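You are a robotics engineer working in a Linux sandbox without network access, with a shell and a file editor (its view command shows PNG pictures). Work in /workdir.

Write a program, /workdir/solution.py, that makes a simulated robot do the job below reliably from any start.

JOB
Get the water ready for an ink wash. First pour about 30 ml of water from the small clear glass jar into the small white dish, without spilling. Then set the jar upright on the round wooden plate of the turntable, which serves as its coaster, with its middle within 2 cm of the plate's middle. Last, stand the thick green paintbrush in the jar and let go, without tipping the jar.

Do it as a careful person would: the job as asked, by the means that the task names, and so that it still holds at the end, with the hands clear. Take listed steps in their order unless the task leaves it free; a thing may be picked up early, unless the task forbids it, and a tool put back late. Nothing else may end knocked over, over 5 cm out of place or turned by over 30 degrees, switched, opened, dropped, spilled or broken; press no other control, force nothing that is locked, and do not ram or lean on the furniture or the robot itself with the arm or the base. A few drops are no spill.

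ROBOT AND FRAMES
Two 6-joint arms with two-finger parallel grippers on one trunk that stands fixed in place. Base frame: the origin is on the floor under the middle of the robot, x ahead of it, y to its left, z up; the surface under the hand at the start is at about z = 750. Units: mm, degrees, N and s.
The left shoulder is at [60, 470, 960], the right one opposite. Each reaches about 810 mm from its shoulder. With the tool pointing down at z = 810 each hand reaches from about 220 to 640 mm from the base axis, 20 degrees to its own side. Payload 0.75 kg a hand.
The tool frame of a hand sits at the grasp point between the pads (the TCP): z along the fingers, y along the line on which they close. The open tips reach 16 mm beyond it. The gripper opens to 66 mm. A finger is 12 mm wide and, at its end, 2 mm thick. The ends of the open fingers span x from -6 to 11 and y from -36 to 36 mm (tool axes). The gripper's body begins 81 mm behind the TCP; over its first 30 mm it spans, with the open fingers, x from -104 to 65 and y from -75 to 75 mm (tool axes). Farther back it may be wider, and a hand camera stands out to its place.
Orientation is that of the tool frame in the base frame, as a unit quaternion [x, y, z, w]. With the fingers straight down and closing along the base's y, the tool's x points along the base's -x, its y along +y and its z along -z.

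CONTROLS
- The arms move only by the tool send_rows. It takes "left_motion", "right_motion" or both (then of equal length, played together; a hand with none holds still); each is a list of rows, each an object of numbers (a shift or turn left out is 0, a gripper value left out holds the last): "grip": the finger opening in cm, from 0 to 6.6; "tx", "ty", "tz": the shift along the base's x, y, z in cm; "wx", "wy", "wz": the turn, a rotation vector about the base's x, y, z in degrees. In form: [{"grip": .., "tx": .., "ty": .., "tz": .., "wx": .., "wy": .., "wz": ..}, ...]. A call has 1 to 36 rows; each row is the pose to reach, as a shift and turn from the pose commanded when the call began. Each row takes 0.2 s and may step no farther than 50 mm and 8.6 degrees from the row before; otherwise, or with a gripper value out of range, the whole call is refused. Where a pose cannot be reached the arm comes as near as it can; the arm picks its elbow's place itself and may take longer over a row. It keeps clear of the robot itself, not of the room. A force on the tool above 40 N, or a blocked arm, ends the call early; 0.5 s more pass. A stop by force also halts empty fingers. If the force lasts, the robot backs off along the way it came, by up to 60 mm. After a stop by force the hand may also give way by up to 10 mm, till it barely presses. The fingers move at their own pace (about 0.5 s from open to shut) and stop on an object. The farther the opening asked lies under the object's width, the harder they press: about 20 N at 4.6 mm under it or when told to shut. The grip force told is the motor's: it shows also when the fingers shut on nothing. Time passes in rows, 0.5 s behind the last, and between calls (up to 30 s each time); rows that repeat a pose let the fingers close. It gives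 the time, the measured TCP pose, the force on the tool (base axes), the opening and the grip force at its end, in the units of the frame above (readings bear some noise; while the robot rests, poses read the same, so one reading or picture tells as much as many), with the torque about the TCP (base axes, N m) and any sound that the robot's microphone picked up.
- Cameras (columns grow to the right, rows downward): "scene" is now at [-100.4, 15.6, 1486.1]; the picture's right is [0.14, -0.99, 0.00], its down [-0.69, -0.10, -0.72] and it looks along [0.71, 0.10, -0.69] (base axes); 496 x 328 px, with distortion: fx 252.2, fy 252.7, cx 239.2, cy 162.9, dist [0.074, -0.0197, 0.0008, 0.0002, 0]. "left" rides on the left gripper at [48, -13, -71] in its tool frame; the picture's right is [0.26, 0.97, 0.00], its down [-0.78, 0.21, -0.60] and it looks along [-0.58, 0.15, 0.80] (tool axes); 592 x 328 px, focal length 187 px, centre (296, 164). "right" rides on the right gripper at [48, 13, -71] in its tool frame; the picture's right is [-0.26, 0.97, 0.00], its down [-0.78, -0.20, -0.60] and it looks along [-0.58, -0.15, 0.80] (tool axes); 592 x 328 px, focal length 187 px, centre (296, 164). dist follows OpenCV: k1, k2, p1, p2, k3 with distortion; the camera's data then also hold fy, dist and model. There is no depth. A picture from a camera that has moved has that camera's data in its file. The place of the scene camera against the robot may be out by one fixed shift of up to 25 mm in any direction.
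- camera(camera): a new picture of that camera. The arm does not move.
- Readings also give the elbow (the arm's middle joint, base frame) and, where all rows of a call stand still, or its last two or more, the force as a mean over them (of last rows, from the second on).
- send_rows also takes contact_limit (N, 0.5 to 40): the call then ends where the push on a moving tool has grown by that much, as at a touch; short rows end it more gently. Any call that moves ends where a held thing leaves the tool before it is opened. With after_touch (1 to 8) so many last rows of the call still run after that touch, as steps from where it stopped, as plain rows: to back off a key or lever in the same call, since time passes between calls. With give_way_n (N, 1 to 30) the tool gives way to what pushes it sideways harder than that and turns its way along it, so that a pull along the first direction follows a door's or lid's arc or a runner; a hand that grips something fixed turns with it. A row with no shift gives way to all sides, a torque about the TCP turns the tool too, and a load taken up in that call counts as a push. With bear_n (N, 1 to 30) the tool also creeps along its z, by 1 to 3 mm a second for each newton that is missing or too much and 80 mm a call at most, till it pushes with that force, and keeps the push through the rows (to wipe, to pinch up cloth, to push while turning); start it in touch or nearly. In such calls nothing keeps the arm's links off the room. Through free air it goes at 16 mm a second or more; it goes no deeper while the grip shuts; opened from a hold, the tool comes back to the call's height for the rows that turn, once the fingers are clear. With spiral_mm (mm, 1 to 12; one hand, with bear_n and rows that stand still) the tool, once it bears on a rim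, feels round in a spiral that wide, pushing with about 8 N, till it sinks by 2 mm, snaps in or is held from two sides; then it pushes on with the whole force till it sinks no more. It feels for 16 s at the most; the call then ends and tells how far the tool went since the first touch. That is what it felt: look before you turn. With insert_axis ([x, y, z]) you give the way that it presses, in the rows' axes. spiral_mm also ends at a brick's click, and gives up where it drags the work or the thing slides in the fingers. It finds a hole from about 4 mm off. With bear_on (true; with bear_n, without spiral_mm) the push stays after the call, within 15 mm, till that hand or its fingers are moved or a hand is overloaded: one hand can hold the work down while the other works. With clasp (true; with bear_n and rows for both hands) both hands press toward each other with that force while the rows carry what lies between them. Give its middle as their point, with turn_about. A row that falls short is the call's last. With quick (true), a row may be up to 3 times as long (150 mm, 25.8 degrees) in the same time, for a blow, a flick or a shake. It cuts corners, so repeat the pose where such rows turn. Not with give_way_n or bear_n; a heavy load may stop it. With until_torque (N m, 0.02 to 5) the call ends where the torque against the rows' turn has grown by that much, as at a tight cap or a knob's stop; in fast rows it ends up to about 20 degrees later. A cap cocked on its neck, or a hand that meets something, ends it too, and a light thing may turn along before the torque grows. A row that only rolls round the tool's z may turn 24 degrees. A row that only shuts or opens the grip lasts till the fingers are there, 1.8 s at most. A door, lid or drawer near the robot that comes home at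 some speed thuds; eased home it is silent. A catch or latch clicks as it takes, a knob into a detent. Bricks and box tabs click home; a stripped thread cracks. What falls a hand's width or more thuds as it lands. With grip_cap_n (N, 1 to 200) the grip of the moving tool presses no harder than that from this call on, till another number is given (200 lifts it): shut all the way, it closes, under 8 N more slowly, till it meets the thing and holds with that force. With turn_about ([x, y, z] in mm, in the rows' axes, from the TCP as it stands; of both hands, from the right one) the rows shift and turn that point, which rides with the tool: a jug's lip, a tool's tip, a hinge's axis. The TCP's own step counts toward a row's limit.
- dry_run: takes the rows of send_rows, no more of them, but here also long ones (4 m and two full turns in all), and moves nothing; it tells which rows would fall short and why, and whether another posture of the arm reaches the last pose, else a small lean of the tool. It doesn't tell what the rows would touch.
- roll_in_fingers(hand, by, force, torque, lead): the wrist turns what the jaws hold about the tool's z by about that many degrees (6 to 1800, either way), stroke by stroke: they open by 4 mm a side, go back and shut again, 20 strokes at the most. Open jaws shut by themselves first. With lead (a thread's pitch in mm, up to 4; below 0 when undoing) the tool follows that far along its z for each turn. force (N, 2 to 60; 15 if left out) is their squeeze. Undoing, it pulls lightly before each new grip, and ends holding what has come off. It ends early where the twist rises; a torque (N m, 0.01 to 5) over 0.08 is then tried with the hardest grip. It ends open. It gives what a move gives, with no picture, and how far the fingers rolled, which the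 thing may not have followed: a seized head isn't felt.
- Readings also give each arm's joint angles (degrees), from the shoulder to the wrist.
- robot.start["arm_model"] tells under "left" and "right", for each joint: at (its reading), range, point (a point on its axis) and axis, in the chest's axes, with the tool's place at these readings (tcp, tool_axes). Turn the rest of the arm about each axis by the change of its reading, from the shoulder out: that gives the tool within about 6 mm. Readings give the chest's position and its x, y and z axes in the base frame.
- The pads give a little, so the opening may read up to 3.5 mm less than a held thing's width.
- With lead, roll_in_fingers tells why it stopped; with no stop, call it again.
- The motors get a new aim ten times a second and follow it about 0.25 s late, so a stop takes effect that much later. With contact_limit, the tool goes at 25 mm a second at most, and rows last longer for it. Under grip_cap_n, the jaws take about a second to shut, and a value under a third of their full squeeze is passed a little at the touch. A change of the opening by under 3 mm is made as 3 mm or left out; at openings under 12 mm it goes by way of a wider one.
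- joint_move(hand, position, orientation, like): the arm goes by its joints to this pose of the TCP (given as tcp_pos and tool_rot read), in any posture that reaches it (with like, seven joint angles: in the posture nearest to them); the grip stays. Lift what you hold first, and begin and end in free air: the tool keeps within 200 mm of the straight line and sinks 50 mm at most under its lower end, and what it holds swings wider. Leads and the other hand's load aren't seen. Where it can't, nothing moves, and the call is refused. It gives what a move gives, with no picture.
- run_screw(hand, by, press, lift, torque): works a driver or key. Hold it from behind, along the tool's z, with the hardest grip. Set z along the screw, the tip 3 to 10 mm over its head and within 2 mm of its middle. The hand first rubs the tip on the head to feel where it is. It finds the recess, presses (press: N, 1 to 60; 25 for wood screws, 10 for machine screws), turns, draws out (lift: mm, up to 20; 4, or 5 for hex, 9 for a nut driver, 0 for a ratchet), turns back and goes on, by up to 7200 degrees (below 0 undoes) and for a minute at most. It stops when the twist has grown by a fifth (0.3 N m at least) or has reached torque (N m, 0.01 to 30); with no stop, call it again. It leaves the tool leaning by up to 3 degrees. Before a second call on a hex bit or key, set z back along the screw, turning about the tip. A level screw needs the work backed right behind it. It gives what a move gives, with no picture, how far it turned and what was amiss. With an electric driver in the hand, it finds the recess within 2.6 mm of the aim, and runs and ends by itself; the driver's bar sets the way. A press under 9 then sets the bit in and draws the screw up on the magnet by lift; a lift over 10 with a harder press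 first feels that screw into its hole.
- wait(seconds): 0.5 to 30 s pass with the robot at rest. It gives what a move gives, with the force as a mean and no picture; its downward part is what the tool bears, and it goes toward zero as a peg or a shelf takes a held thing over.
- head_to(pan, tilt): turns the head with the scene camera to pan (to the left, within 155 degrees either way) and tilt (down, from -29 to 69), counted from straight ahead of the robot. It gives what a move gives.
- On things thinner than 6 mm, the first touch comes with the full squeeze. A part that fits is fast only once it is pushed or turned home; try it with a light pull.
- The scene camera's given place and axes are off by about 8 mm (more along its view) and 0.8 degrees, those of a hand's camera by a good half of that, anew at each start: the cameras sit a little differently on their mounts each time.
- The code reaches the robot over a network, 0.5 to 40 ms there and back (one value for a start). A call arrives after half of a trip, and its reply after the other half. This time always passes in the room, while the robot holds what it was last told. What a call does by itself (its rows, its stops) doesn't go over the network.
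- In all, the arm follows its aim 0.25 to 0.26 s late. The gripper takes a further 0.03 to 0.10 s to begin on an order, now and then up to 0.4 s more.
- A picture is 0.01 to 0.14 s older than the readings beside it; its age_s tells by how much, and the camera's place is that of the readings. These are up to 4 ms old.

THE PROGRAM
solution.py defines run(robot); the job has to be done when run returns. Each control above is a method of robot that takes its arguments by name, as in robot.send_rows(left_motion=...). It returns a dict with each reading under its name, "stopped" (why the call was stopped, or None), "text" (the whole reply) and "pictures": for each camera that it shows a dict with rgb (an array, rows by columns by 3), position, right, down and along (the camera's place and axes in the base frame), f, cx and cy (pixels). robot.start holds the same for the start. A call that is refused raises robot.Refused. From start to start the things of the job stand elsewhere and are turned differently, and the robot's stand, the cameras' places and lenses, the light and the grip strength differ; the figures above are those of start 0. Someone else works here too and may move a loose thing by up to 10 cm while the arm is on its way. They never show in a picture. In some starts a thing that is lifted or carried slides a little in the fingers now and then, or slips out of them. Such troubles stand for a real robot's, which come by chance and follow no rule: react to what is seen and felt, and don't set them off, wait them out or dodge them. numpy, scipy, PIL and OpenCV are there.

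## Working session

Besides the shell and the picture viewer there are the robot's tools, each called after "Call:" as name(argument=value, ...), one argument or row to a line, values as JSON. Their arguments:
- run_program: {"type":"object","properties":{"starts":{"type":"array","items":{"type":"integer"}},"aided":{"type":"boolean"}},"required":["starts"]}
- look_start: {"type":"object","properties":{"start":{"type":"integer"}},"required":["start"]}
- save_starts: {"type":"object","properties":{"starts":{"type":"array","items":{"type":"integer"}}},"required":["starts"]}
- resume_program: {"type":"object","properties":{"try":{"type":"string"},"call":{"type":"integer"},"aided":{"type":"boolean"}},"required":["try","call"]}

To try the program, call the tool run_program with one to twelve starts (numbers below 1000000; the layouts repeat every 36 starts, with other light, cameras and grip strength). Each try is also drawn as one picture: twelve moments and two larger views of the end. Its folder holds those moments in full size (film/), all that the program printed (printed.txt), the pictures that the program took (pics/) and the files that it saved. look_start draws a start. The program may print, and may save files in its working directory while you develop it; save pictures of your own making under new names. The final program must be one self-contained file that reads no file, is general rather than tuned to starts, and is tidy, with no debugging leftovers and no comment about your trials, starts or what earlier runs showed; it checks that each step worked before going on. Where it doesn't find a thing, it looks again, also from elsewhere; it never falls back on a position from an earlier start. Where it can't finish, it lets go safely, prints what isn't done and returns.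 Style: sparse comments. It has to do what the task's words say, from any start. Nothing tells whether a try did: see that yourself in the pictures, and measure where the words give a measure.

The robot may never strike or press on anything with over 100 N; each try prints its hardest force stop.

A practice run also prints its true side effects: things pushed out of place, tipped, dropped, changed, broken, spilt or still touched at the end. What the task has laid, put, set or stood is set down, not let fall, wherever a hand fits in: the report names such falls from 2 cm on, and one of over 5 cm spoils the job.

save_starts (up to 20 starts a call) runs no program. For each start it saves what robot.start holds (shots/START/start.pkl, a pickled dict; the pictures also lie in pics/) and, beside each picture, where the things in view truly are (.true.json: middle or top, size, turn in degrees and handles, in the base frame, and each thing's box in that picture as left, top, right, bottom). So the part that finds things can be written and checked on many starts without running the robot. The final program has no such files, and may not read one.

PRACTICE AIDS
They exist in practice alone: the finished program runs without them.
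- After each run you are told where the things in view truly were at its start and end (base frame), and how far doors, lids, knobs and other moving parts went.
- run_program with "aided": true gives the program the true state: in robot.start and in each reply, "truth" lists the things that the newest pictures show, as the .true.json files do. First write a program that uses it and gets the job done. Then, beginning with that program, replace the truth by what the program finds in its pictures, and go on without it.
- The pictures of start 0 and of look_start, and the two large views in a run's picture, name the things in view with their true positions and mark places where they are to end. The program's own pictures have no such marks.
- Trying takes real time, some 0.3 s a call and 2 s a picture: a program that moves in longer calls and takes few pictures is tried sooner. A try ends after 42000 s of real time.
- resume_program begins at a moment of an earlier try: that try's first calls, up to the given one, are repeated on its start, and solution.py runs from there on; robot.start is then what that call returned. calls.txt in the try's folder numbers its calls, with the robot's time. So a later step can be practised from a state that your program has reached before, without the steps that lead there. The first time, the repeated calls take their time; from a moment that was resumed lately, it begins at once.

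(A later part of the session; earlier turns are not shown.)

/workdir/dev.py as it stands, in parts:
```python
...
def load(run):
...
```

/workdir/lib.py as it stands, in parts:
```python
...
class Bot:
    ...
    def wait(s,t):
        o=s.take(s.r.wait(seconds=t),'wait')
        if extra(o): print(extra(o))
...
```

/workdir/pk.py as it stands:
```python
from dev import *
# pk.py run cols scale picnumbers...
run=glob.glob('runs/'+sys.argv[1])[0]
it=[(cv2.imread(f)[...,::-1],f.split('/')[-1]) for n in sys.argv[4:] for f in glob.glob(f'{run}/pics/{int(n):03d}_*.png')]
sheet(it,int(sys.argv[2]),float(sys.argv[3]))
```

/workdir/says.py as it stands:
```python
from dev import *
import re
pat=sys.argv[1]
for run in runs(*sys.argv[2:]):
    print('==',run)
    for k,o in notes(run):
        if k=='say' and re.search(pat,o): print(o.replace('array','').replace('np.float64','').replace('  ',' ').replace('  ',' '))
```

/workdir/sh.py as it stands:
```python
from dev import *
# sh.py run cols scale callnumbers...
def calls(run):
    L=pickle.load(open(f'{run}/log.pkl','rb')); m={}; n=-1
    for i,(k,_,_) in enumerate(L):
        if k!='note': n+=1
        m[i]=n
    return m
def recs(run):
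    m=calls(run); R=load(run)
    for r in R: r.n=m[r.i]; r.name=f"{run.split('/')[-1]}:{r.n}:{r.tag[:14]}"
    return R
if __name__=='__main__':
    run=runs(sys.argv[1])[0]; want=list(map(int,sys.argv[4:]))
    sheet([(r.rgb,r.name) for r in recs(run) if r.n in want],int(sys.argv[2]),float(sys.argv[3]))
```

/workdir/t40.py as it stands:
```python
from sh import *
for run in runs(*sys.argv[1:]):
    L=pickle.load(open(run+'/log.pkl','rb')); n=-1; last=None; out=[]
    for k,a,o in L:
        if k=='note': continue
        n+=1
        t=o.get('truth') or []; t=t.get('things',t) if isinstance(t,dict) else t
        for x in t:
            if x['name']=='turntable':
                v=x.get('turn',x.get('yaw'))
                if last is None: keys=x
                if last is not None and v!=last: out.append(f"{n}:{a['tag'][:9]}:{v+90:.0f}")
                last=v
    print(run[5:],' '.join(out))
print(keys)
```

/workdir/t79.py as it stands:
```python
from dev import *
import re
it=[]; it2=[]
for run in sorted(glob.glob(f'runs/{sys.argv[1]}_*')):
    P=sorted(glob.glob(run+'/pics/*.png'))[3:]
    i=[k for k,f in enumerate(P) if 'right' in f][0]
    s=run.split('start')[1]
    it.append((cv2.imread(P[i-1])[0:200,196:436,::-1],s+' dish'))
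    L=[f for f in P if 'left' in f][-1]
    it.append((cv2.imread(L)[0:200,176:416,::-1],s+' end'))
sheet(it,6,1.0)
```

```bash
cd /workdir && python3 t40.py 058 2>&1 | cut -c1-600; python3 says.py 'held|RECOVER|gap|put|slid|offset|down|plate' 058 | cut -c1-260
```

```text
058_start375 59:release<s:-1 60:release<s:-4 83:go<take_j:-3 90:touch_dow:-4 91:touch_dow:-8 92:touch_dow:-11 93:release<s:-12
{'name': 'turntable', 'top': [470.0, -150.0, 795.0], 'size': [156.0, 156.0], 'yaw': -90.0}
== runs/058_start375
[25] held 0.45 [ -6.6 27. -10. ] axis [-26.9 -15. -48.3] tilt 1.01 w 5.20 wet 0.72 41.71 true [[400.0, 94.0, 795.0], 1]
[27] held 0.42 [ -5.5 25.4 -10. ] axis [-25.4 -17.2 -48.4] tilt 3.03 w 5.20 wet 0.71 41.55 true [[399.0, 96.0, 804.0], 1]
[29] held 0.38 [-6.2 26. -9.8] axis [-26.4 -16.5 -48.1] tilt 1.27 w 5.20 wet 0.71 42.02 true [[433.0, 134.0, 804.0], 2]
[31] held 0.45 [ -6.5 26.5 -10.1] axis [-26.4 -16.1 -48.2] tilt 0.14 w 5.20 wet 0.59 42.31 true [[473.0, 171.0, 804.0], 1]
[33] held 0.43 [ -6.5 26.5 -10. ] axis [-26.6 -15.8 -48.3] tilt 0.65 w 5.20 wet 0.55 42.08 true [[508.0, 209.0, 804.0], 1]
[35] held 0.45 [ -5.6 25.4 -10.5] axis [-26.9 -16.8 -47.8] tilt 26.54 w 5.20 wet 0.46 39.63 true [[525.0, 231.0, 816.0], 27]
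[37] held 0.49 [ -5.6 25.5 -10.7] axis [-26.9 -16.8 -47.8] tilt 43.75 w 5.20 wet 0 None true [[527.0, 237.0, 816.0], 44]
[40] held 0.42 [ -6.1 25.7 -10.1] axis [-25.9 -17.1 -48.2] tilt 34.87 w 5.20 wet 0.61 51.71 true [[525.0, 235.0, 814.0], 35]
[42] held 0.50 [ -6.3 26.1 -10.2] axis [-26.4 -16.5 -48.1] tilt 0.60 w 5.20 wet 0.74 50.84 true [[515.0, 207.0, 804.0], 1]
[44] held 0.43 [ -6.1 26. -10.3] axis [-26.6 -16.5 -48. ] tilt 0.64 w 5.20 wet 0.56 50.28 true [[500.0, 146.0, 803.0], 1]
[46] held 0.38 [ -5.9 25.4 -11.3] axis [-25.9 -16.8 -48.3] tilt 0.54 w 5.20 wet 0.64 50.86 true [[483.0, 88.0, 803.0], 1]
[48] held 0.45 [ -5.8 25.5 -10.3] axis [-26.7 -16.6 -47.9] tilt 0.48 w 5.20 wet 0.73 49.50 true [[468.0, 27.0, 801.0], 1]
[50] held 0.43 [ -6. 25.6 -10. ] axis [-26.3 -16.9 -48. ] tilt 0.60 w 5.20 wet 0.72 50.13 true [[445.0, 9.0, 801.0], 1]
[53] held 0.42 [-6. 25.6 -9.9] axis [-26.5 -16.9 -47.9] tilt 0.57 w 5.20 wet 0.61 50.16 true [[434.0, -92.0, 852.0], 1]
[53] plate 0.72 [-4. 0.7 0.4] [ 0.7 -0.8 35.8] short 68.00
[53] gap 12.83 0.57
[58] down [ 5. -5.2 0.7] 4.93
[58] put [[437.0, -98.0, 839.0], 1]
[72] offset [-28.6 54.5 0. ] [-30. 54. 51.]
[82] held 0.56 [ -5.7 -25.8 -12.3] axis [-21.5 17. -50.3] tilt 2.38 w 4.40 wet 0.59 50.05 true [[438.0, -94.0, 840.0], 3]
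[84] held 0.54 [ -4.1 -24.6 -13.9] axis [-23.3 17.2 -49.5] tilt 2.49 w 4.40 wet 0.62 43.85 true [[438.0, -95.0, 849.0], 3]
[86] held 0.50 [ -5.7 -25.7 -12.4] axis [-21.8 17. -50.2] tilt 1.59 w 4.80 wet 0.63 49.54 true [[471.0, -142.0, 849.0], 1]
[86] plate 0.45 [ 1.4 -6.9 -0.7] [-1.3 -2.4 37.1] short 0.00
[86] gap 9.41 1.59
[92] down [ 0.2 -0.8 0. ] 7.45
[92] put [[471.0, -149.0, 839.0], 1]
[100] offset [ 5.2 -0.3 0. ] [ 1. -1. 51.]
[118] down [ 0.1 0.8 -7.8] 3.82
[145] offset [ 4.1 -1. 0. ] [ 1. -1. 51.]
```

```bash
cd /workdir && sed -n 55,92p runs/057_start375/calls.txt | tr '\n' ';'; echo; python3 - <<'E'
import json,numpy as np
for n in (97,99,102,104,106,112,116,124,141,143,145,155):
    j=json.load(open(f'runs/057_start375/pics/{n:03d}_right.json'))
    print(n,np.round(j['position'],1),np.round(j['along'],2))
E
rm -f v/a.png; python3 pk.py 057_start375 2 1.2 104 106 112 116
```

```text
55 85.2 s send_rows;56 86.5 s send_rows;57 87.6 s send_rows;58 88.8 s send_rows;59 89.9 s send_rows;60 91.2 s send_rows;61 93.2 s send_rows;62 96.2 s send_rows;63 96.2 s camera;64 98.2 s send_rows;65 98.3 s camera;66 99.9 s send_rows;67 102.1 s send_rows;68 104.2 s send_rows;69 104.3 s camera;70 108.1 s send_rows;71 108.2 s camera;72 111.6 s send_rows;73 111.6 s camera;74 115.2 s send_rows;75 115.3 s camera;76 118.9 s send_rows;77 119.0 s camera;78 123.3 s send_rows;79 123.4 s camera;80 128.3 s send_rows;81 128.3 s camera;82 130.2 s send_rows;83 130.2 s camera;84 132.1 s send_rows;85 132.1 s camera;86 134.1 s send_rows;87 134.1 s camera;88 136.4 s send_rows;89 137.3 s send_rows;90 138.9 s send_rows;91 139.8 s send_rows;92 139.9 s camera;
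97 [ 363.8 -139.8  972.3] [ 0.64  0.58 -0.51]
99 [ 367.9 -123.1  929.9] [ 0.64  0.57 -0.52]
102 [ 368.4 -121.1  929.5] [ 0.64  0.57 -0.52]
104 [ 367.3 -122.8  939.5] [ 0.63  0.57 -0.53]
106 [ 394.4 -168.7  948. ] [ 0.65  0.53 -0.54]
112 [ 396.4 -172.6  953.4] [ 0.69  0.43 -0.58]
116 [ 397.8 -173.7  963.8] [ 0.69  0.45 -0.57]
124 [ 353.6 -219.9 1160.5] [ 0.7   0.36 -0.62]
141 [ 386.2 -157.7  929.7] [ 0.7   0.51 -0.51]
143 [ 384.7 -159.   940.5] [ 0.69  0.51 -0.52]
145 [ 389.1 -175.   941.5] [ 0.69  0.49 -0.52]
155 [ 356.1 -223.9 1156.6] [ 0.71  0.34 -0.62]
```

View /workdir/v/a.png

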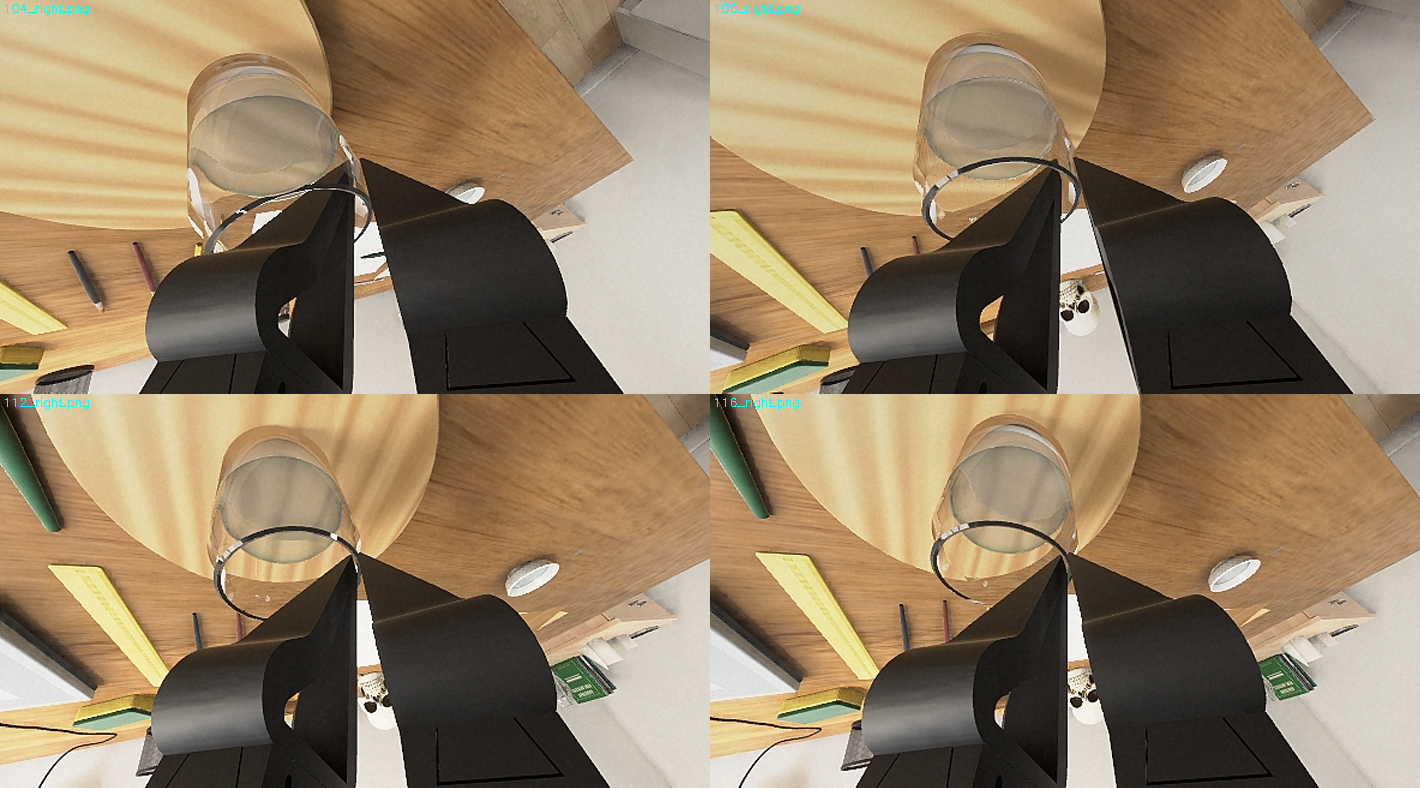

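```bash
cd /workdir && grep -n "PLATE =\|JAR =\|DISH =" -A1 p/c_ring.py | head; cat > t89.py <<'E'
import json,sys,cv2,numpy as np
run=sys.argv[1]; cx,cy=map(float,sys.argv[2:4]); tiles=[]
for n in map(int,sys.argv[4:]):
    import glob
    f=glob.glob(f'runs/{run}/pics/{n:03d}_*.png')[0]
    j=json.load(open(f[:-4]+'.json')); im=cv2.imread(f)
    g=np.arange(-140,140,1.0)
    X,Y=np.meshgrid(-g,-g,indexing='ij')
    P=np.stack([X+cx,Y+cy,np.full_like(X,795)],-1)-np.array(j['position'])
    z=P@np.array(j['along']); u=P@np.array(j['right'])/z*j['f']+j['cx']; v=P@np.array(j['down'])/z*j['f']+j['cy']
    t=cv2.remap(im,u.astype('f4'),v.astype('f4'),cv2.INTER_LINEAR); t[z<=0]=0
    cv2.putText(t,str(n),(4,16),0,0.6,(255,255,0),2); tiles.append(t)
while len(tiles)%5: tiles.append(np.zeros_like(tiles[0]))
cv2.imwrite('v/a.png',np.vstack([np.hstack(tiles[i:i+5]) for i in range(0,len(tiles),5)]))
E
rm -f v/a.png; python3 t89.py 057_start375 470 -150 87 97 104 106 112 116 124 141 145 155
```

```text
147:JAR = Round("jar", 30, 87, dark_line, water_inside, ([14, 72], [33.7, 33.7]))
148:DISH = Round("dish", 44.5, 27, white_inside, water_inside, ([6, 15, 18.5, 21.3], [38.6, 33.6, 30, 24]))
149:PLATE = Round("plate", 108, 44, light_inside)
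```

View /workdir/v/a.png

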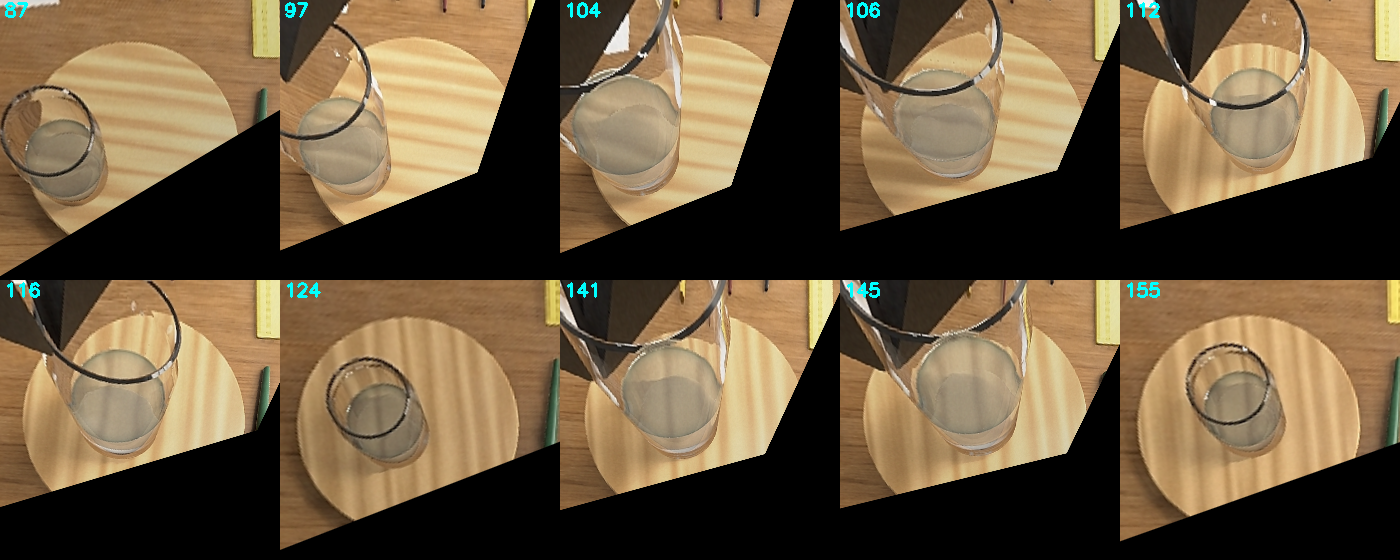

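```bash
cd /workdir && cat p/x_resume.py; cat > solution.py <<'E'
def run(robot):
    s = robot.start
    print(s["right_tcp_pos"], s["right_tool_rot"], s["right_gripper_width"], s["right_contact_force"])
    for k in range(2):
        r = robot.camera(camera="right")
        t = r["truth"]
        t = t.get("things", t) if isinstance(t, dict) else t
        for x in t:
            if x["name"] in ("water jar", "turntable"):
                print({k: v for k, v in x.items() if k in ("name", "centre", "tilt", "yaw", "foot_top_z")})
        robot.wait(seconds=1)
E
```

```text
MODEL0={'arm_model': {'left': {'at': [50.01, 7.53, 0.0, 69.55, 0.0, 103.58, 49.87], 'range': [[-175.0, 175.0], [-104.0, 70.0], [0.0, 0.0], [2.0, 178.0], [-175.0, 175.0], [-105.0, 126.0], [-175.0, 175.0]], 'point': [[60.0, 470.0, -48.0], [60.0, 470.0, 0.0], [60.0, 470.0, 0.0], [123.2, 394.7, 289.6], [248.5, 245.3, 334.4], [311.1, 170.6, 356.7], [310.3, 171.6, 252.0]], 'axis': [[0.0, 0.0, -1.0], [0.7662, 0.6426, 0.0], [0.0, 0.0, 0.0], [0.7662, 0.6426, 0.0], [-0.6263, 0.7468, -0.2237], [0.7662, 0.6426, 0.0], [0.0074, -0.0088, 0.9999]], 'slides': [False, False, False, False, False, False, False], 'tcp': [309.7, 172.4, 157.0], 'tool_axes': [[-1.0, 0.0017, 0.0066], [0.0018, 1.0, 0.0087], [-0.0066, 0.0088, -0.9999]]}, 'right': {'at': [53.07, 22.17, 0.0, 66.32, -0.09, 92.23, 52.96], 'range': [[-175.0, 175.0], [-104.0, 70.0], [0.0, 0.0], [2.0, 178.0], [-175.0, 175.0], [-105.0, 126.0], [-175.0, 175.0]], 'point': [[60.0, -470.0, -48.1], [60.0, -470.0, 0.0], [60.0, -470.0, 0.0], [161.2, -335.4, 255.3], [281.3, -175.6, 260.6], [341.4, -95.7, 263.2], [340.7, -96.8, 158.5]], 'axis': [[0.0, 0.0, 1.0], [-0.7994, 0.6008, 0.0], [0.0, 0.0, 0.0], [-0.7994, 0.6008, 0.0], [0.6006, 0.7991, 0.0263], [-0.7993, 0.6009, -0.0015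], [-0.0064, -0.011, -0.9999]], 'slides': [False, False, False, False, False, False, False], 'tcp': [340.2, -97.9, 63.5], 'tool_axes': [[-1.0, -0.001, 0.0056], [-0.0011, 0.9999, -0.011], [-0.0056, -0.011, -0.9999]]}}, 'chest position': [-0.0, 0.1, 960.2]}

def run(robot):
    job = Job(robot); job.done.add(POURING); job.places[DISH]=vec(*robot.truth.get('mixing dish',{}).get('centre',[500,300,765]))
    job.right.move(grip=30,hold=2)
    job.attempt(job.work, 5)
```

Call:
resume_program(
  try="057_start375",
  call=87,
  aided=true,
)

```text
start 375: the program ran to its end; ended at 137 s after 4 calls; force stops 0; side effects: water jar is still touched; picture: runs/059_start375/film.png
truly, at the start (base frame, mm): water jar middle [402.0, 96.0, 794.0], turned -1.0 degrees; mixing dish middle [547.0, 302.0, 765.0], turned -78.0 degrees; turntable top [470.0, -150.0, 795.0], turned -90.0 degrees; ink brush middle [470.0, -300.0, 756.0], turned -90.0 degrees; turntable plate middle [470.0, -150.0, 788.0], turned to -0.0 degrees (shut 0.0, open 360.0)
truly, at the end (base frame, mm): water jar middle [459.0, -136.0, 843.0], turned -14.0 degrees; mixing dish middle [547.0, 302.0, 765.0], turned -78.0 degrees; ink brush middle [470.0, -300.0, 756.0], turned -90.0 degrees; turntable plate middle [470.0, -150.0, 788.0], turned to -2.1 degrees (shut 0.0, open 360.0); graphite pencil middle [766.0, -123.0, 754.0], turned -2.0 degrees; dip pen middle [765.0, -177.0, 754.0], turned 95.0 degrees; ink brush middle [775.0, -234.0, 754.0], turned -95.0 degrees; ruler middle [760.0, -305.0, 751.0], turned 2.0 degrees
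truly, parts that move: turntable plate turns from 0 (shut) to 360 (open) degrees: -0 at the start, -3.9 to -0 on the way, -2.1 at the end
[448.5, -122.0, 898.9] [-0.264, 0.928, 0.229, 0.128] 4.1 [11.4, 7.4, -3.4]
{'name': 'water jar', 'centre': [459.0, -135.0, 843.0], 'yaw': -15.0, 'tilt': 9, 'foot_top_z': [792.0, 894.0]}
{'name': 'turntable', 'yaw': -92.0}
{'name': 'water jar', 'centre': [459.0, -136.0, 843.0], 'yaw': -15.0, 'tilt': 9, 'foot_top_z': [792.0, 895.0]}
{'name': 'turntable', 'yaw': -92.0}
```

Call:
resume_program(
  try="057_start375",
  call=88,
  aided=true,
)

```text
start 375: the program ran to its end; ended at 140 s after 4 calls; force stops 0; side effects: water jar is still touched; picture: runs/060_start375/film.png
truly, at the start (base frame, mm): water jar middle [402.0, 96.0, 794.0], turned -1.0 degrees; mixing dish middle [547.0, 302.0, 765.0], turned -78.0 degrees; turntable top [470.0, -150.0, 795.0], turned -90.0 degrees; ink brush middle [470.0, -300.0, 756.0], turned -90.0 degrees; turntable plate middle [470.0, -150.0, 788.0], turned to -0.0 degrees (shut 0.0, open 360.0)
truly, at the end (base frame, mm): water jar middle [463.0, -135.0, 853.0], turned -15.0 degrees; mixing dish middle [547.0, 302.0, 765.0], turned -78.0 degrees; turntable top [470.0, -150.0, 795.0], turned -92.0 degrees; ink brush middle [470.0, -300.0, 756.0], turned -90.0 degrees; turntable plate middle [470.0, -150.0, 788.0], turned to -2.1 degrees (shut 0.0, open 360.0); model turntable middle [470.0, -150.0, 765.0], turned -90.0 degrees; graphite pencil middle [766.0, -123.0, 754.0], turned -2.0 degrees; dip pen middle [765.0, -177.0, 754.0], turned 95.0 degrees; ink brush middle [775.0, -234.0, 754.0], turned -95.0 degrees; ruler middle [760.0, -305.0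, 751.0], turned 2.0 degrees
truly, parts that move: turntable plate turns from 0 (shut) to 360 (open) degrees: -0 at the start, -2.5 to -0 on the way, -2.1 at the end
[451.5, -123.8, 907.7] [-0.263, 0.93, 0.225, 0.127] 4.1 [-0.2, -0.2, -12.6]
{'name': 'water jar', 'centre': [462.0, -136.0, 851.0], 'yaw': -15.0, 'tilt': 10, 'foot_top_z': [800.0, 903.0]}
{'name': 'turntable', 'yaw': -92.0}
{'name': 'water jar', 'centre': [462.0, -136.0, 852.0], 'yaw': -15.0, 'tilt': 10, 'foot_top_z': [801.0, 904.0]}
{'name': 'turntable', 'yaw': -92.0}
```

Call:
resume_program(
  try="057_start375",
  call=89,
  aided=true,
)

```text
start 375: the program ran to its end; ended at 141 s after 4 calls; force stops 0; side effects: water jar is still touched; picture: runs/061_start375/film.png
truly, at the start (base frame, mm): water jar middle [402.0, 96.0, 794.0], turned -1.0 degrees; mixing dish middle [547.0, 302.0, 765.0], turned -78.0 degrees; turntable top [470.0, -150.0, 795.0], turned -90.0 degrees; ink brush middle [470.0, -300.0, 756.0], turned -90.0 degrees; turntable plate middle [470.0, -150.0, 788.0], turned to -0.0 degrees (shut 0.0, open 360.0)
truly, at the end (base frame, mm): water jar middle [454.0, -135.0, 848.0], turned -15.0 degrees; mixing dish middle [547.0, 302.0, 765.0], turned -78.0 degrees; turntable top [470.0, -150.0, 795.0], turned -92.0 degrees; ink brush middle [470.0, -300.0, 756.0], turned -90.0 degrees; turntable plate middle [470.0, -150.0, 788.0], turned to -2.1 degrees (shut 0.0, open 360.0); model turntable middle [470.0, -150.0, 765.0], turned -90.0 degrees; graphite pencil middle [766.0, -123.0, 754.0], turned -2.0 degrees; dip pen middle [765.0, -177.0, 754.0], turned 95.0 degrees; ink brush middle [775.0, -234.0, 754.0], turned -95.0 degrees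; ruler middle [760.0, -305.0, 751.0], turned 2.0 degrees
truly, parts that move: turntable plate turns from 0 (shut) to 360 (open) degrees: -0 at the start, -2.5 to -0 on the way, -2.1 at the end
[444.6, -123.1, 904.2] [-0.26, 0.931, 0.226, 0.123] 4.1 [16.5, 9.4, -6.0]
{'name': 'water jar', 'centre': [454.0, -135.0, 848.0], 'yaw': -15.0, 'tilt': 10, 'foot_top_z': [796.0, 899.0]}
{'name': 'turntable', 'yaw': -92.0}
{'name': 'water jar', 'centre': [454.0, -135.0, 848.0], 'yaw': -15.0, 'tilt': 10, 'foot_top_z': [796.0, 899.0]}
{'name': 'turntable', 'yaw': -92.0}
```

Call:
resume_program(
  try="057_start375",
  call=90,
  aided=true,
)

```text
start 375: the program ran to its end; ended at 142 s after 4 calls; force stops 0; side effects: water jar is still touched; picture: runs/062_start375/film.png
truly, at the start (base frame, mm): water jar middle [402.0, 96.0, 794.0], turned -1.0 degrees; mixing dish middle [547.0, 302.0, 765.0], turned -78.0 degrees; turntable top [470.0, -150.0, 795.0], turned -90.0 degrees; ink brush middle [470.0, -300.0, 756.0], turned -90.0 degrees; turntable plate middle [470.0, -150.0, 788.0], turned to -0.0 degrees (shut 0.0, open 360.0)
truly, at the end (base frame, mm): water jar middle [467.0, -152.0, 844.0], turned -16.0 degrees; mixing dish middle [547.0, 302.0, 765.0], turned -78.0 degrees; turntable top [470.0, -150.0, 795.0], turned -92.0 degrees; ink brush middle [470.0, -300.0, 756.0], turned -90.0 degrees; turntable plate middle [470.0, -150.0, 788.0], turned to -2.1 degrees (shut 0.0, open 360.0); model turntable middle [470.0, -150.0, 765.0], turned -90.0 degrees; graphite pencil middle [766.0, -123.0, 754.0], turned -2.0 degrees; dip pen middle [765.0, -177.0, 754.0], turned 95.0 degrees; ink brush middle [775.0, -234.0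, 754.0], turned -95.0 degrees; ruler middle [760.0, -305.0, 751.0], turned 2.0 degrees
truly, parts that move: turntable plate turns from 0 (shut) to 360 (open) degrees: -0 at the start, -2.5 to -0 on the way, -2.1 at the end
[453.2, -133.2, 896.2] [-0.273, 0.941, 0.155, 0.129] 4.1 [-13.3, -11.0, -3.7]
{'name': 'water jar', 'centre': [467.0, -153.0, 844.0], 'yaw': -16.0, 'tilt': 4, 'foot_top_z': [797.0, 891.0]}
{'name': 'turntable', 'yaw': -92.0}
{'name': 'water jar', 'centre': [467.0, -152.0, 844.0], 'yaw': -16.0, 'tilt': 4, 'foot_top_z': [797.0, 891.0]}
{'name': 'turntable', 'yaw': -92.0}
```

Call:
resume_program(
  try="057_start375",
  call=91,
  aided=true,
)

```text
start 375: the program ran to its end; ended at 143 s after 4 calls; force stops 0; side effects: water jar is still touched; picture: runs/063_start375/film.png
truly, at the start (base frame, mm): water jar middle [402.0, 96.0, 794.0], turned -1.0 degrees; mixing dish middle [547.0, 302.0, 765.0], turned -78.0 degrees; turntable top [470.0, -150.0, 795.0], turned -90.0 degrees; ink brush middle [470.0, -300.0, 756.0], turned -90.0 degrees; turntable plate middle [470.0, -150.0, 788.0], turned to -0.0 degrees (shut 0.0, open 360.0)
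truly, at the end (base frame, mm): water jar middle [467.0, -160.0, 841.0], turned -16.0 degrees; mixing dish middle [547.0, 302.0, 765.0], turned -78.0 degrees; turntable top [470.0, -150.0, 795.0], turned -101.0 degrees; ink brush middle [470.0, -300.0, 756.0], turned -90.0 degrees; turntable plate middle [470.0, -150.0, 788.0], turned to -10.5 degrees (shut 0.0, open 360.0); model turntable middle [470.0, -150.0, 765.0], turned -90.0 degrees; graphite pencil middle [766.0, -123.0, 754.0], turned -2.0 degrees; dip pen middle [765.0, -177.0, 754.0], turned 95.0 degrees; ink brush middle [775.0, -234.0, 754.0], turned -95.0 degrees; ruler middle [760.0, -305.0, 751.0], turned 2.0 degrees
truly, parts that move: turntable plate turns from 0 (shut) to 360 (open) degrees: -0 at the start, -10.5 to -0 on the way, -10.5 at the end
[453.2, -137.9, 892.6] [-0.269, 0.944, 0.149, 0.124] 4.1 [6.9, 6.6, 9.3]
{'name': 'water jar', 'centre': [466.0, -158.0, 841.0], 'yaw': -16.0, 'tilt': 4, 'foot_top_z': [794.0, 888.0]}
{'name': 'turntable', 'yaw': -96.0}
{'name': 'water jar', 'centre': [467.0, -159.0, 841.0], 'yaw': -16.0, 'tilt': 4, 'foot_top_z': [794.0, 888.0]}
{'name': 'turntable', 'yaw': -99.0}
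```

```bash
cd /workdir && cp final_057.py solution.py && md5sum solution.py && ls runs/059_start375/pics runs/063_start375/pics && python3 - <<'E'
import cv2,glob,numpy as np
def last(run,k=0):
    return sorted(glob.glob(f'runs/{run}/pics/*_right.png'))[k]
fs=['runs/057_start375/pics/106_right.png',last('059_start375',-2),'runs/057_start375/pics/112_right.png',last('063_start375',-2)]
ims=[]
for f in fs:
    im=cv2.imread(f); cv2.putText(im,f[5:],(4,16),0,0.55,(255,255,0),2); ims.append(im)
cv2.imwrite('v/a.png',np.vstack([np.hstack(ims[:2]),np.hstack(ims[2:])]))
E
```

```text
b43be64d6b39f0a166c380ccd7524ce7  solution.py
runs/059_start375/pics:
107_right.json
107_right.png
108_right.json
108_right.png
110_right.json
110_right.png

runs/063_start375/pics:
113_right.json
113_right.png
116_right.json
116_right.png
```

View /workdir/v/a.png

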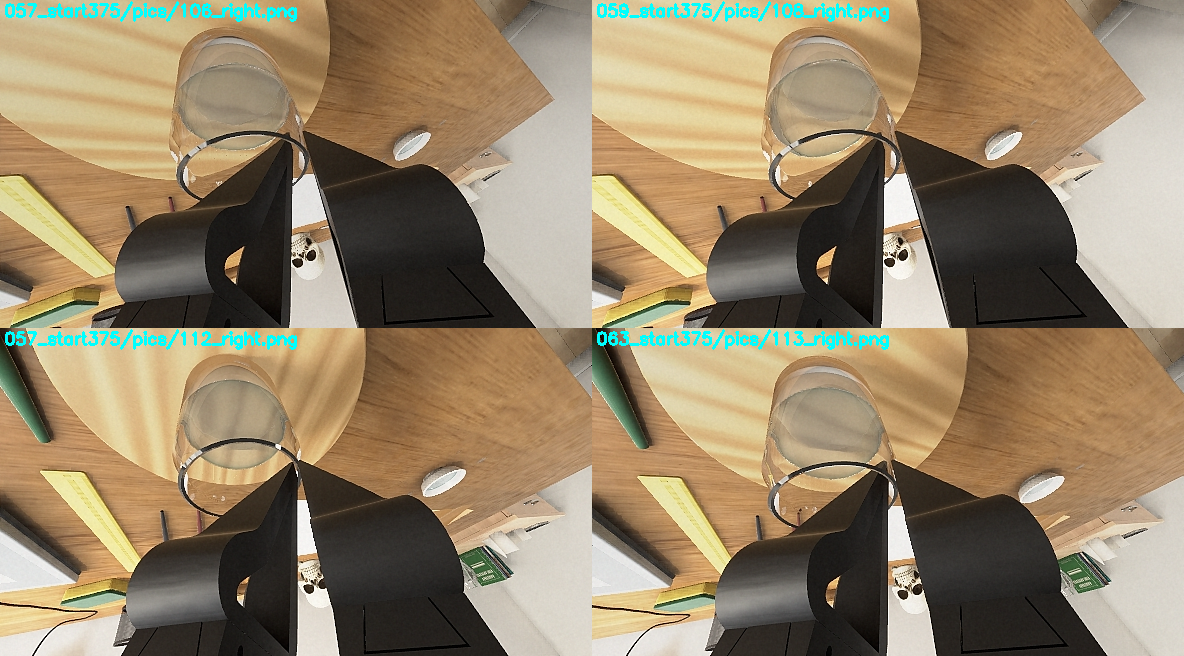

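```bash
cd /workdir && rm -f v/a.png && python3 t79.py 057; ls -la v/a.png
```

```text
-rw-r--r-- 1 agent agent 1804185 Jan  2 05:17 v/a.png
```

View /workdir/v/a.png

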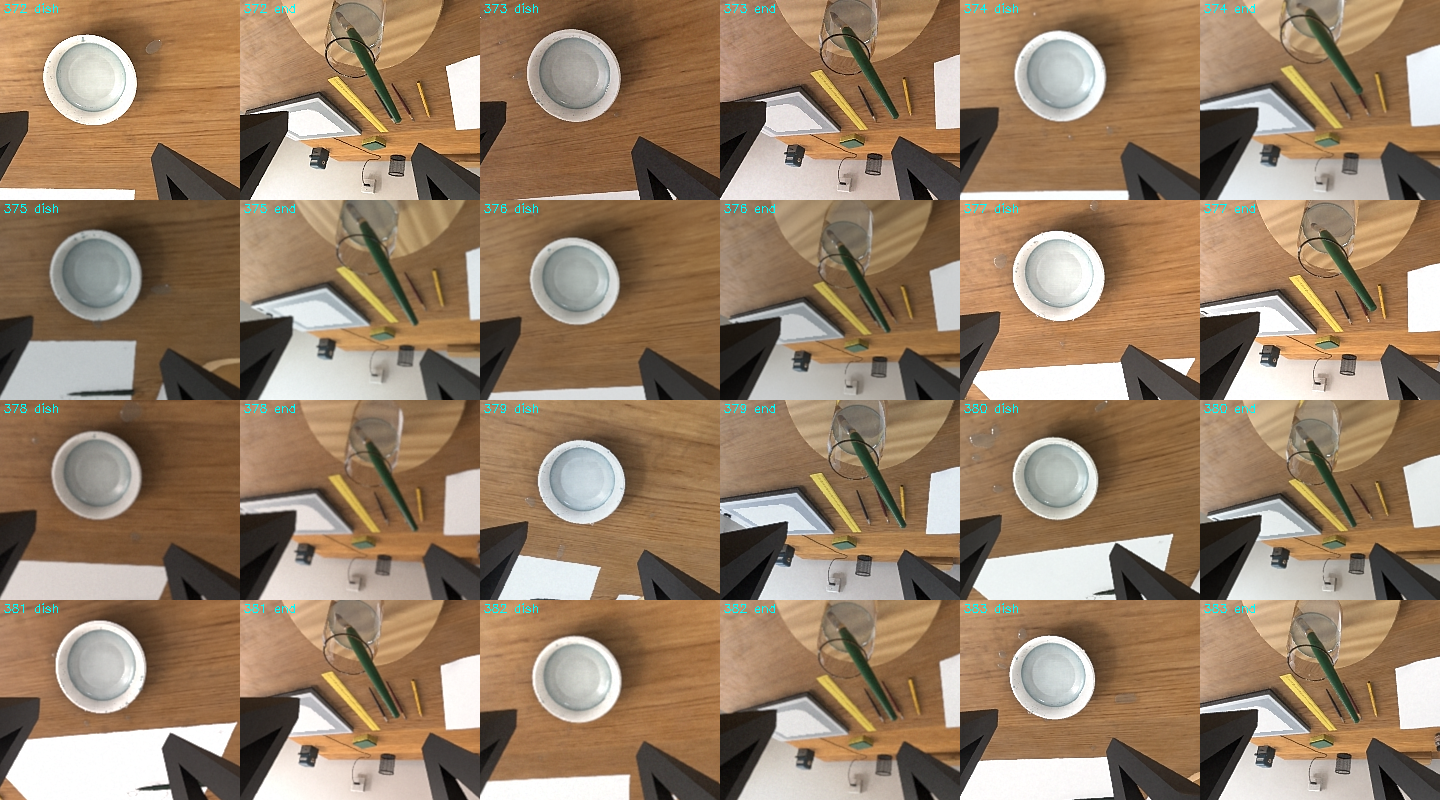

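Call:
run_program(
  starts=[384,385,386,387,388,389,390,391,392,393,394,395],
)

```text
start 384: the program ran to its end; ended at 232 s after 146 calls; force stops 0; side effects: none; picture: runs/064_start384/film.png
truly, at the start (base frame, mm): water jar middle [527.0, 107.0, 794.0], turned -88.0 degrees; mixing dish middle [477.0, 230.0, 765.0], turned -116.0 degrees; turntable top [470.0, -100.0, 795.0], turned -90.0 degrees; ink brush middle [470.0, -250.0, 756.0], turned -90.0 degrees; turntable plate middle [470.0, -100.0, 788.0], turned to -0.0 degrees (shut 0.0, open 360.0)
truly, at the end (base frame, mm): water jar middle [470.0, -97.0, 839.0], turned -109.0 degrees; mixing dish middle [477.0, 230.0, 765.0], turned -116.0 degrees; turntable top [470.0, -100.0, 795.0], turned -92.0 degrees; ink brush middle [477.0, -80.0, 880.0], turned -52.0 degrees; turntable plate middle [470.0, -100.0, 788.0], turned to -2.0 degrees (shut 0.0, open 360.0)
truly, parts that move: turntable plate turns from 0 (shut) to 360 (open) degrees: -0 at the start, -2.2 to 1.3 on the way, -2 at the end
The dish holds about 31 ml.

start 385: the program ran to its end; ended at 226 s after 148 calls; force stops 0; side effects: none; picture: runs/064_start385/film.png
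truly, at the start (base frame, mm): water jar middle [376.0, 141.0, 794.0], turned -30.0 degrees; mixing dish middle [471.0, 328.0, 765.0], turned -146.0 degrees; turntable top [470.0, -100.0, 795.0], turned -90.0 degrees; ink brush middle [470.0, -250.0, 756.0], turned -90.0 degrees; turntable plate middle [470.0, -100.0, 788.0], turned to -0.0 degrees (shut 0.0, open 360.0)
truly, at the end (base frame, mm): water jar middle [463.0, -103.0, 839.0], turned -46.0 degrees; mixing dish middle [471.0, 328.0, 765.0], turned -146.0 degrees; turntable top [470.0, -100.0, 795.0], turned -95.0 degrees; ink brush middle [466.0, -85.0, 880.0], turned -84.0 degrees
truly, parts that move: turntable plate turns from 0 (shut) to 360 (open) degrees: -0 at the start, -4.9 to 1.6 on the way, -4.8 at the end
The dish holds about 31 ml.

start 386: the program ran to its end; ended at 231 s after 160 calls; force stops 0; side effects: none; picture: runs/064_start386/film.png
truly, at the start (base frame, mm): water jar middle [573.0, 146.0, 794.0], turned 165.0 degrees; mixing dish middle [371.0, 346.0, 765.0], turned -139.0 degrees; turntable top [470.0, -50.0, 795.0], turned -90.0 degrees; ink brush middle [470.0, -200.0, 756.0], turned -90.0 degrees; turntable plate middle [470.0, -50.0, 788.0], turned to -0.0 degrees (shut 0.0, open 360.0)
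truly, at the end (base frame, mm): water jar middle [459.0, -46.0, 839.0], turned 135.0 degrees; mixing dish middle [371.0, 346.0, 765.0], turned -139.0 degrees; turntable top [470.0, -50.0, 795.0], turned -92.0 degrees; ink brush middle [463.0, -28.0, 880.0], turned -36.0 degrees
truly, parts that move: turntable plate turns from 0 (shut) to 360 (open) degrees: -0 at the start, -2 to -0 on the way, -2 at the end
The dish holds about 33 ml.

start 387: the program ran to its end; ended at 214 s after 135 calls; force stops 0; side effects: something was spilt; picture: runs/064_start387/film.png
truly, at the start (base frame, mm): water jar middle [338.0, 121.0, 794.0], turned 48.0 degrees; mixing dish middle [494.0, 99.0, 765.0], turned 2.0 degrees; turntable top [420.0, -100.0, 795.0], turned -90.0 degrees; ink brush middle [420.0, -250.0, 756.0], turned -90.0 degrees; turntable plate middle [420.0, -100.0, 788.0], turned to -0.0 degrees (shut 0.0, open 360.0)
truly, at the end (base frame, mm): water jar middle [423.0, -99.0, 839.0], turned 46.0 degrees; mixing dish middle [494.0, 99.0, 765.0], turned 2.0 degrees; turntable top [420.0, -100.0, 795.0], turned -91.0 degrees; ink brush middle [432.0, -83.0, 880.0], turned -41.0 degrees; turntable plate middle [420.0, -100.0, 788.0], turned to -1.3 degrees (shut 0.0, open 360.0)
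truly, parts that move: turntable plate turns from 0 (shut) to 360 (open) degrees: -0 at the start, -1.3 to 1.1 on the way, -1.3 at the end
The dish holds about 26 ml.

start 388: the program ran to its end; ended at 226 s after 143 calls; force stops 0; side effects: none; picture: runs/064_start388/film.png
truly, at the start (base frame, mm): water jar middle [429.0, 172.0, 794.0], turned -57.0 degrees; mixing dish middle [583.0, 265.0, 765.0], turned -173.0 degrees; turntable top [520.0, -100.0, 795.0], turned -90.0 degrees; ink brush middle [520.0, -250.0, 756.0], turned -90.0 degrees; turntable plate middle [520.0, -100.0, 788.0], turned to -0.0 degrees (shut 0.0, open 360.0)
truly, at the end (base frame, mm): water jar middle [523.0, -99.0, 839.0], turned -77.0 degrees; mixing dish middle [583.0, 265.0, 765.0], turned -174.0 degrees; turntable top [520.0, -100.0, 795.0], turned -92.0 degrees; ink brush middle [529.0, -82.0, 880.0], turned -88.0 degrees
truly, parts that move: turntable plate turns from 0 (shut) to 360 (open) degrees: -0 at the start, -1.8 to 1.7 on the way, -1.8 at the end
The dish holds about 29 ml.

start 389: the program ran to its end; ended at 220 s after 144 calls; force stops 0; side effects: none; picture: runs/064_start389/film.png
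truly, at the start (base frame, mm): water jar middle [570.0, 94.0, 794.0], turned -25.0 degrees; mixing dish middle [542.0, 245.0, 765.0], turned -26.0 degrees; turntable top [520.0, -50.0, 795.0], turned -90.0 degrees; ink brush middle [520.0, -200.0, 756.0], turned -90.0 degrees; turntable plate middle [520.0, -50.0, 788.0], turned to -0.0 degrees (shut 0.0, open 360.0)
truly, at the end (base frame, mm): water jar middle [520.0, -50.0, 839.0], turned -42.0 degrees; mixing dish middle [542.0, 245.0, 765.0], turned -27.0 degrees; ink brush middle [528.0, -34.0, 880.0], turned -22.0 degrees
truly, parts that move: turntable plate turns from 0 (shut) to 360 (open) degrees: -0 at the start, -2.2 to -0 on the way, -2.2 at the end
The dish holds about 29 ml.

start 390: the program ran to its end; ended at 275 s after 180 calls; force stops 0; side effects: none; picture: runs/064_start390/film.png
truly, at the start (base frame, mm): water jar middle [435.0, 83.0, 794.0], turned -78.0 degrees; mixing dish middle [460.0, 202.0, 765.0], turned 178.0 degrees; turntable top [470.0, -100.0, 795.0], turned -90.0 degrees; ink brush middle [470.0, -250.0, 756.0], turned -90.0 degrees; turntable plate middle [470.0, -100.0, 788.0], turned to -0.0 degrees (shut 0.0, open 360.0)
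truly, at the end (base frame, mm): water jar middle [470.0, -98.0, 839.0], turned -89.0 degrees; mixing dish middle [460.0, 202.0, 765.0], turned 178.0 degrees; turntable top [470.0, -100.0, 795.0], turned -89.0 degrees; ink brush middle [473.0, -80.0, 880.0], turned -77.0 degrees
truly, parts that move: turntable plate turns from 0 (shut) to 360 (open) degrees: -0 at the start, -1.6 to 1.4 on the way, 1.3 at the end
The dish holds about 28 ml.

start 391: the program ran to its end; ended at 282 s after 201 calls; force stops 0; side effects: none; picture: runs/064_start391/film.png
truly, at the start (base frame, mm): water jar middle [470.0, 159.0, 794.0], turned -20.0 degrees; mixing dish middle [379.0, 284.0, 765.0], turned -23.0 degrees; turntable top [420.0, -50.0, 795.0], turned -90.0 degrees; ink brush middle [420.0, -200.0, 756.0], turned -90.0 degrees; turntable plate middle [420.0, -50.0, 788.0], turned to -0.0 degrees (shut 0.0, open 360.0)
truly, at the end (base frame, mm): water jar middle [419.0, -47.0, 839.0], turned -37.0 degrees; mixing dish middle [379.0, 284.0, 765.0], turned -23.0 degrees; turntable top [420.0, -50.0, 795.0], turned -88.0 degrees; ink brush middle [412.0, -30.0, 880.0], turned -77.0 degrees
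truly, parts that move: turntable plate turns from 0 (shut) to 360 (open) degrees: -0 at the start, -0 to 2.2 on the way, 2.2 at the end
The dish holds about 31 ml.

start 392: the program ran to its end; ended at 250 s after 161 calls; force stops 0; side effects: none; picture: runs/064_start392/film.png
truly, at the start (base frame, mm): water jar middle [436.0, 77.0, 794.0], turned 100.0 degrees; mixing dish middle [574.0, 304.0, 765.0], turned 38.0 degrees; turntable top [470.0, -150.0, 795.0], turned -90.0 degrees; ink brush middle [470.0, -300.0, 756.0], turned -90.0 degrees; turntable plate middle [470.0, -150.0, 788.0], turned to -0.0 degrees (shut 0.0, open 360.0)
truly, at the end (base frame, mm): water jar middle [469.0, -150.0, 839.0], turned 82.0 degrees; mixing dish middle [574.0, 304.0, 765.0], turned 38.0 degrees; turntable top [470.0, -150.0, 795.0], turned -94.0 degrees; ink brush middle [477.0, -134.0, 880.0], turned -85.0 degrees; turntable plate middle [470.0, -150.0, 788.0], turned to -4.3 degrees (shut 0.0, open 360.0)
truly, parts that move: turntable plate turns from 0 (shut) to 360 (open) degrees: -0 at the start, -4.3 to -0 on the way, -4.3 at the end
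The dish holds about 28 ml.

start 393: the program ran to its end; ended at 225 s after 145 calls; force stops 0; side effects: none; picture: runs/064_start393/film.png
truly, at the start (base frame, mm): water jar middle [322.0, 125.0, 794.0], turned 87.0 degrees; mixing dish middle [431.0, 242.0, 765.0], turned -82.0 degrees; turntable top [420.0, -150.0, 795.0], turned -90.0 degrees; ink brush middle [420.0, -300.0, 756.0], turned -90.0 degrees; turntable plate middle [420.0, -150.0, 788.0], turned to -0.0 degrees (shut 0.0, open 360.0)
truly, at the end (base frame, mm): water jar middle [422.0, -150.0, 839.0], turned 68.0 degrees; mixing dish middle [431.0, 242.0, 765.0], turned -82.0 degrees; turntable top [420.0, -150.0, 795.0], turned -96.0 degrees; ink brush middle [429.0, -133.0, 880.0], turned -41.0 degrees; turntable plate middle [420.0, -150.0, 788.0], turned to -6.1 degrees (shut 0.0, open 360.0)
truly, parts that move: turntable plate turns from 0 (shut) to 360 (open) degrees: -0 at the start, -6.1 to 1.7 on the way, -6.1 at the end
The dish holds about 29 ml.

start 394: the program ran to its end; ended at 227 s after 147 calls; force stops 0; side effects: none; picture: runs/064_start394/film.png
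truly, at the start (base frame, mm): water jar middle [375.0, 97.0, 794.0], turned 66.0 degrees; mixing dish middle [509.0, 245.0, 765.0], turned -88.0 degrees; turntable top [420.0, -150.0, 795.0], turned -90.0 degrees; ink brush middle [420.0, -300.0, 756.0], turned -90.0 degrees; turntable plate middle [420.0, -150.0, 788.0], turned to -0.0 degrees (shut 0.0, open 360.0)
truly, at the end (base frame, mm): water jar middle [422.0, -151.0, 839.0], turned 40.0 degrees; mixing dish middle [509.0, 245.0, 765.0], turned -88.0 degrees; turntable top [420.0, -150.0, 795.0], turned -86.0 degrees; ink brush middle [431.0, -134.0, 880.0], turned -58.0 degrees; turntable plate middle [420.0, -150.0, 788.0], turned to 4.0 degrees (shut 0.0, open 360.0)
truly, parts that move: turntable plate turns from 0 (shut) to 360 (open) degrees: -0 at the start, -1.1 to 4 on the way, 4 at the end
The dish holds about 27 ml.

start 395: the program ran to its end; ended at 229 s after 145 calls; force stops 0; side effects: none; picture: runs/064_start395/film.png
truly, at the start (base frame, mm): water jar middle [374.0, 143.0, 794.0], turned -133.0 degrees; mixing dish middle [388.0, 323.0, 765.0], turned -150.0 degrees; turntable top [470.0, -100.0, 795.0], turned -90.0 degrees; ink brush middle [470.0, -250.0, 756.0], turned -90.0 degrees; turntable plate middle [470.0, -100.0, 788.0], turned to -0.0 degrees (shut 0.0, open 360.0)
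truly, at the end (base frame, mm): water jar middle [474.0, -96.0, 839.0], turned -147.0 degrees; mixing dish middle [388.0, 323.0, 765.0], turned -150.0 degrees; turntable top [470.0, -100.0, 795.0], turned -99.0 degrees; ink brush middle [477.0, -77.0, 880.0], turned -82.0 degrees; turntable plate middle [470.0, -100.0, 788.0], turned to -9.0 degrees (shut 0.0, open 360.0)
truly, parts that move: turntable plate turns from 0 (shut) to 360 (open) degrees: -0 at the start, -9 to -0 on the way, -9 at the end
The dish holds about 29 ml.
```

```bash
cd /workdir && ls runs/064_start387/pics | grep png | tr '\n' ' '; echo; head -70 runs/064_start387/calls.txt | tr '\n' ';'
```

```text
000_left.png 000_right.png 000_scene.png 003_left.png 006_left.png 008_left.png 011_left.png 013_left.png 016_left.png 019_left.png 022_left.png 025_left.png 028_left.png 030_left.png 032_left.png 035_left.png 038_left.png 041_left.png 043_left.png 047_left.png 049_left.png 052_left.png 054_left.png 064_left.png 066_left.png 071_right.png 074_right.png 076_right.png 079_right.png 081_right.png 084_right.png 086_right.png 089_right.png 092_right.png 094_right.png 106_right.png 108_right.png 111_right.png 113_right.png 115_right.png 117_right.png 122_right.png 124_right.png 140_left.png 142_left.png 146_left.png 148_left.png 157_left.png 161_right.png 
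1 2.1 s send_rows;2 4.0 s send_rows;3 4.0 s camera;4 13.3 s send_rows;5 13.3 s camera;6 15.6 s send_rows;7 15.6 s camera;8 18.4 s send_rows;9 18.4 s camera;10 21.5 s send_rows;11 21.5 s camera;12 27.2 s send_rows;13 27.2 s camera;14 32.3 s send_rows;15 32.3 s camera;16 37.5 s send_rows;17 37.6 s camera;18 42.6 s send_rows;19 42.6 s camera;20 47.9 s send_rows;21 47.9 s camera;22 49.7 s send_rows;23 49.7 s camera;24 51.9 s send_rows;25 52.0 s camera;26 53.6 s send_rows;27 53.6 s camera;28 55.2 s send_rows;29 56.1 s send_rows;30 56.1 s camera;31 60.3 s send_rows;32 60.4 s camera;33 63.0 s send_rows;34 63.0 s camera;35 64.5 s send_rows;36 68.2 s send_rows;37 68.2 s camera;38 73.1 s send_rows;39 73.1 s camera;40 75.5 s send_rows;41 75.5 s camera;42 78.0 s send_rows;43 78.0 s camera;44 79.6 s send_rows;45 80.7 s send_rows;46 81.8 s send_rows;47 82.9 s send_rows;48 84.2 s send_rows;49 86.3 s send_rows;50 88.3 s send_rows;51 88.3 s camera;52 90.7 s send_rows;53 90.7 s camera;54 92.5 s send_rows;55 95.1 s send_rows;56 97.2 s send_rows;57 97.2 s camera;58 101.2 s send_rows;59 101.2 s camera;60 105.0 s send_rows;61 105.0 s camera;62 108.6 s send_rows;63 108.6 s camera;64 112.7 s send_rows;65 112.7 s camera;66 117.6 s send_rows;67 117.6 s camera;68 123.0 s send_rows;69 123.0 s camera;70 124.8 s send_rows;
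```

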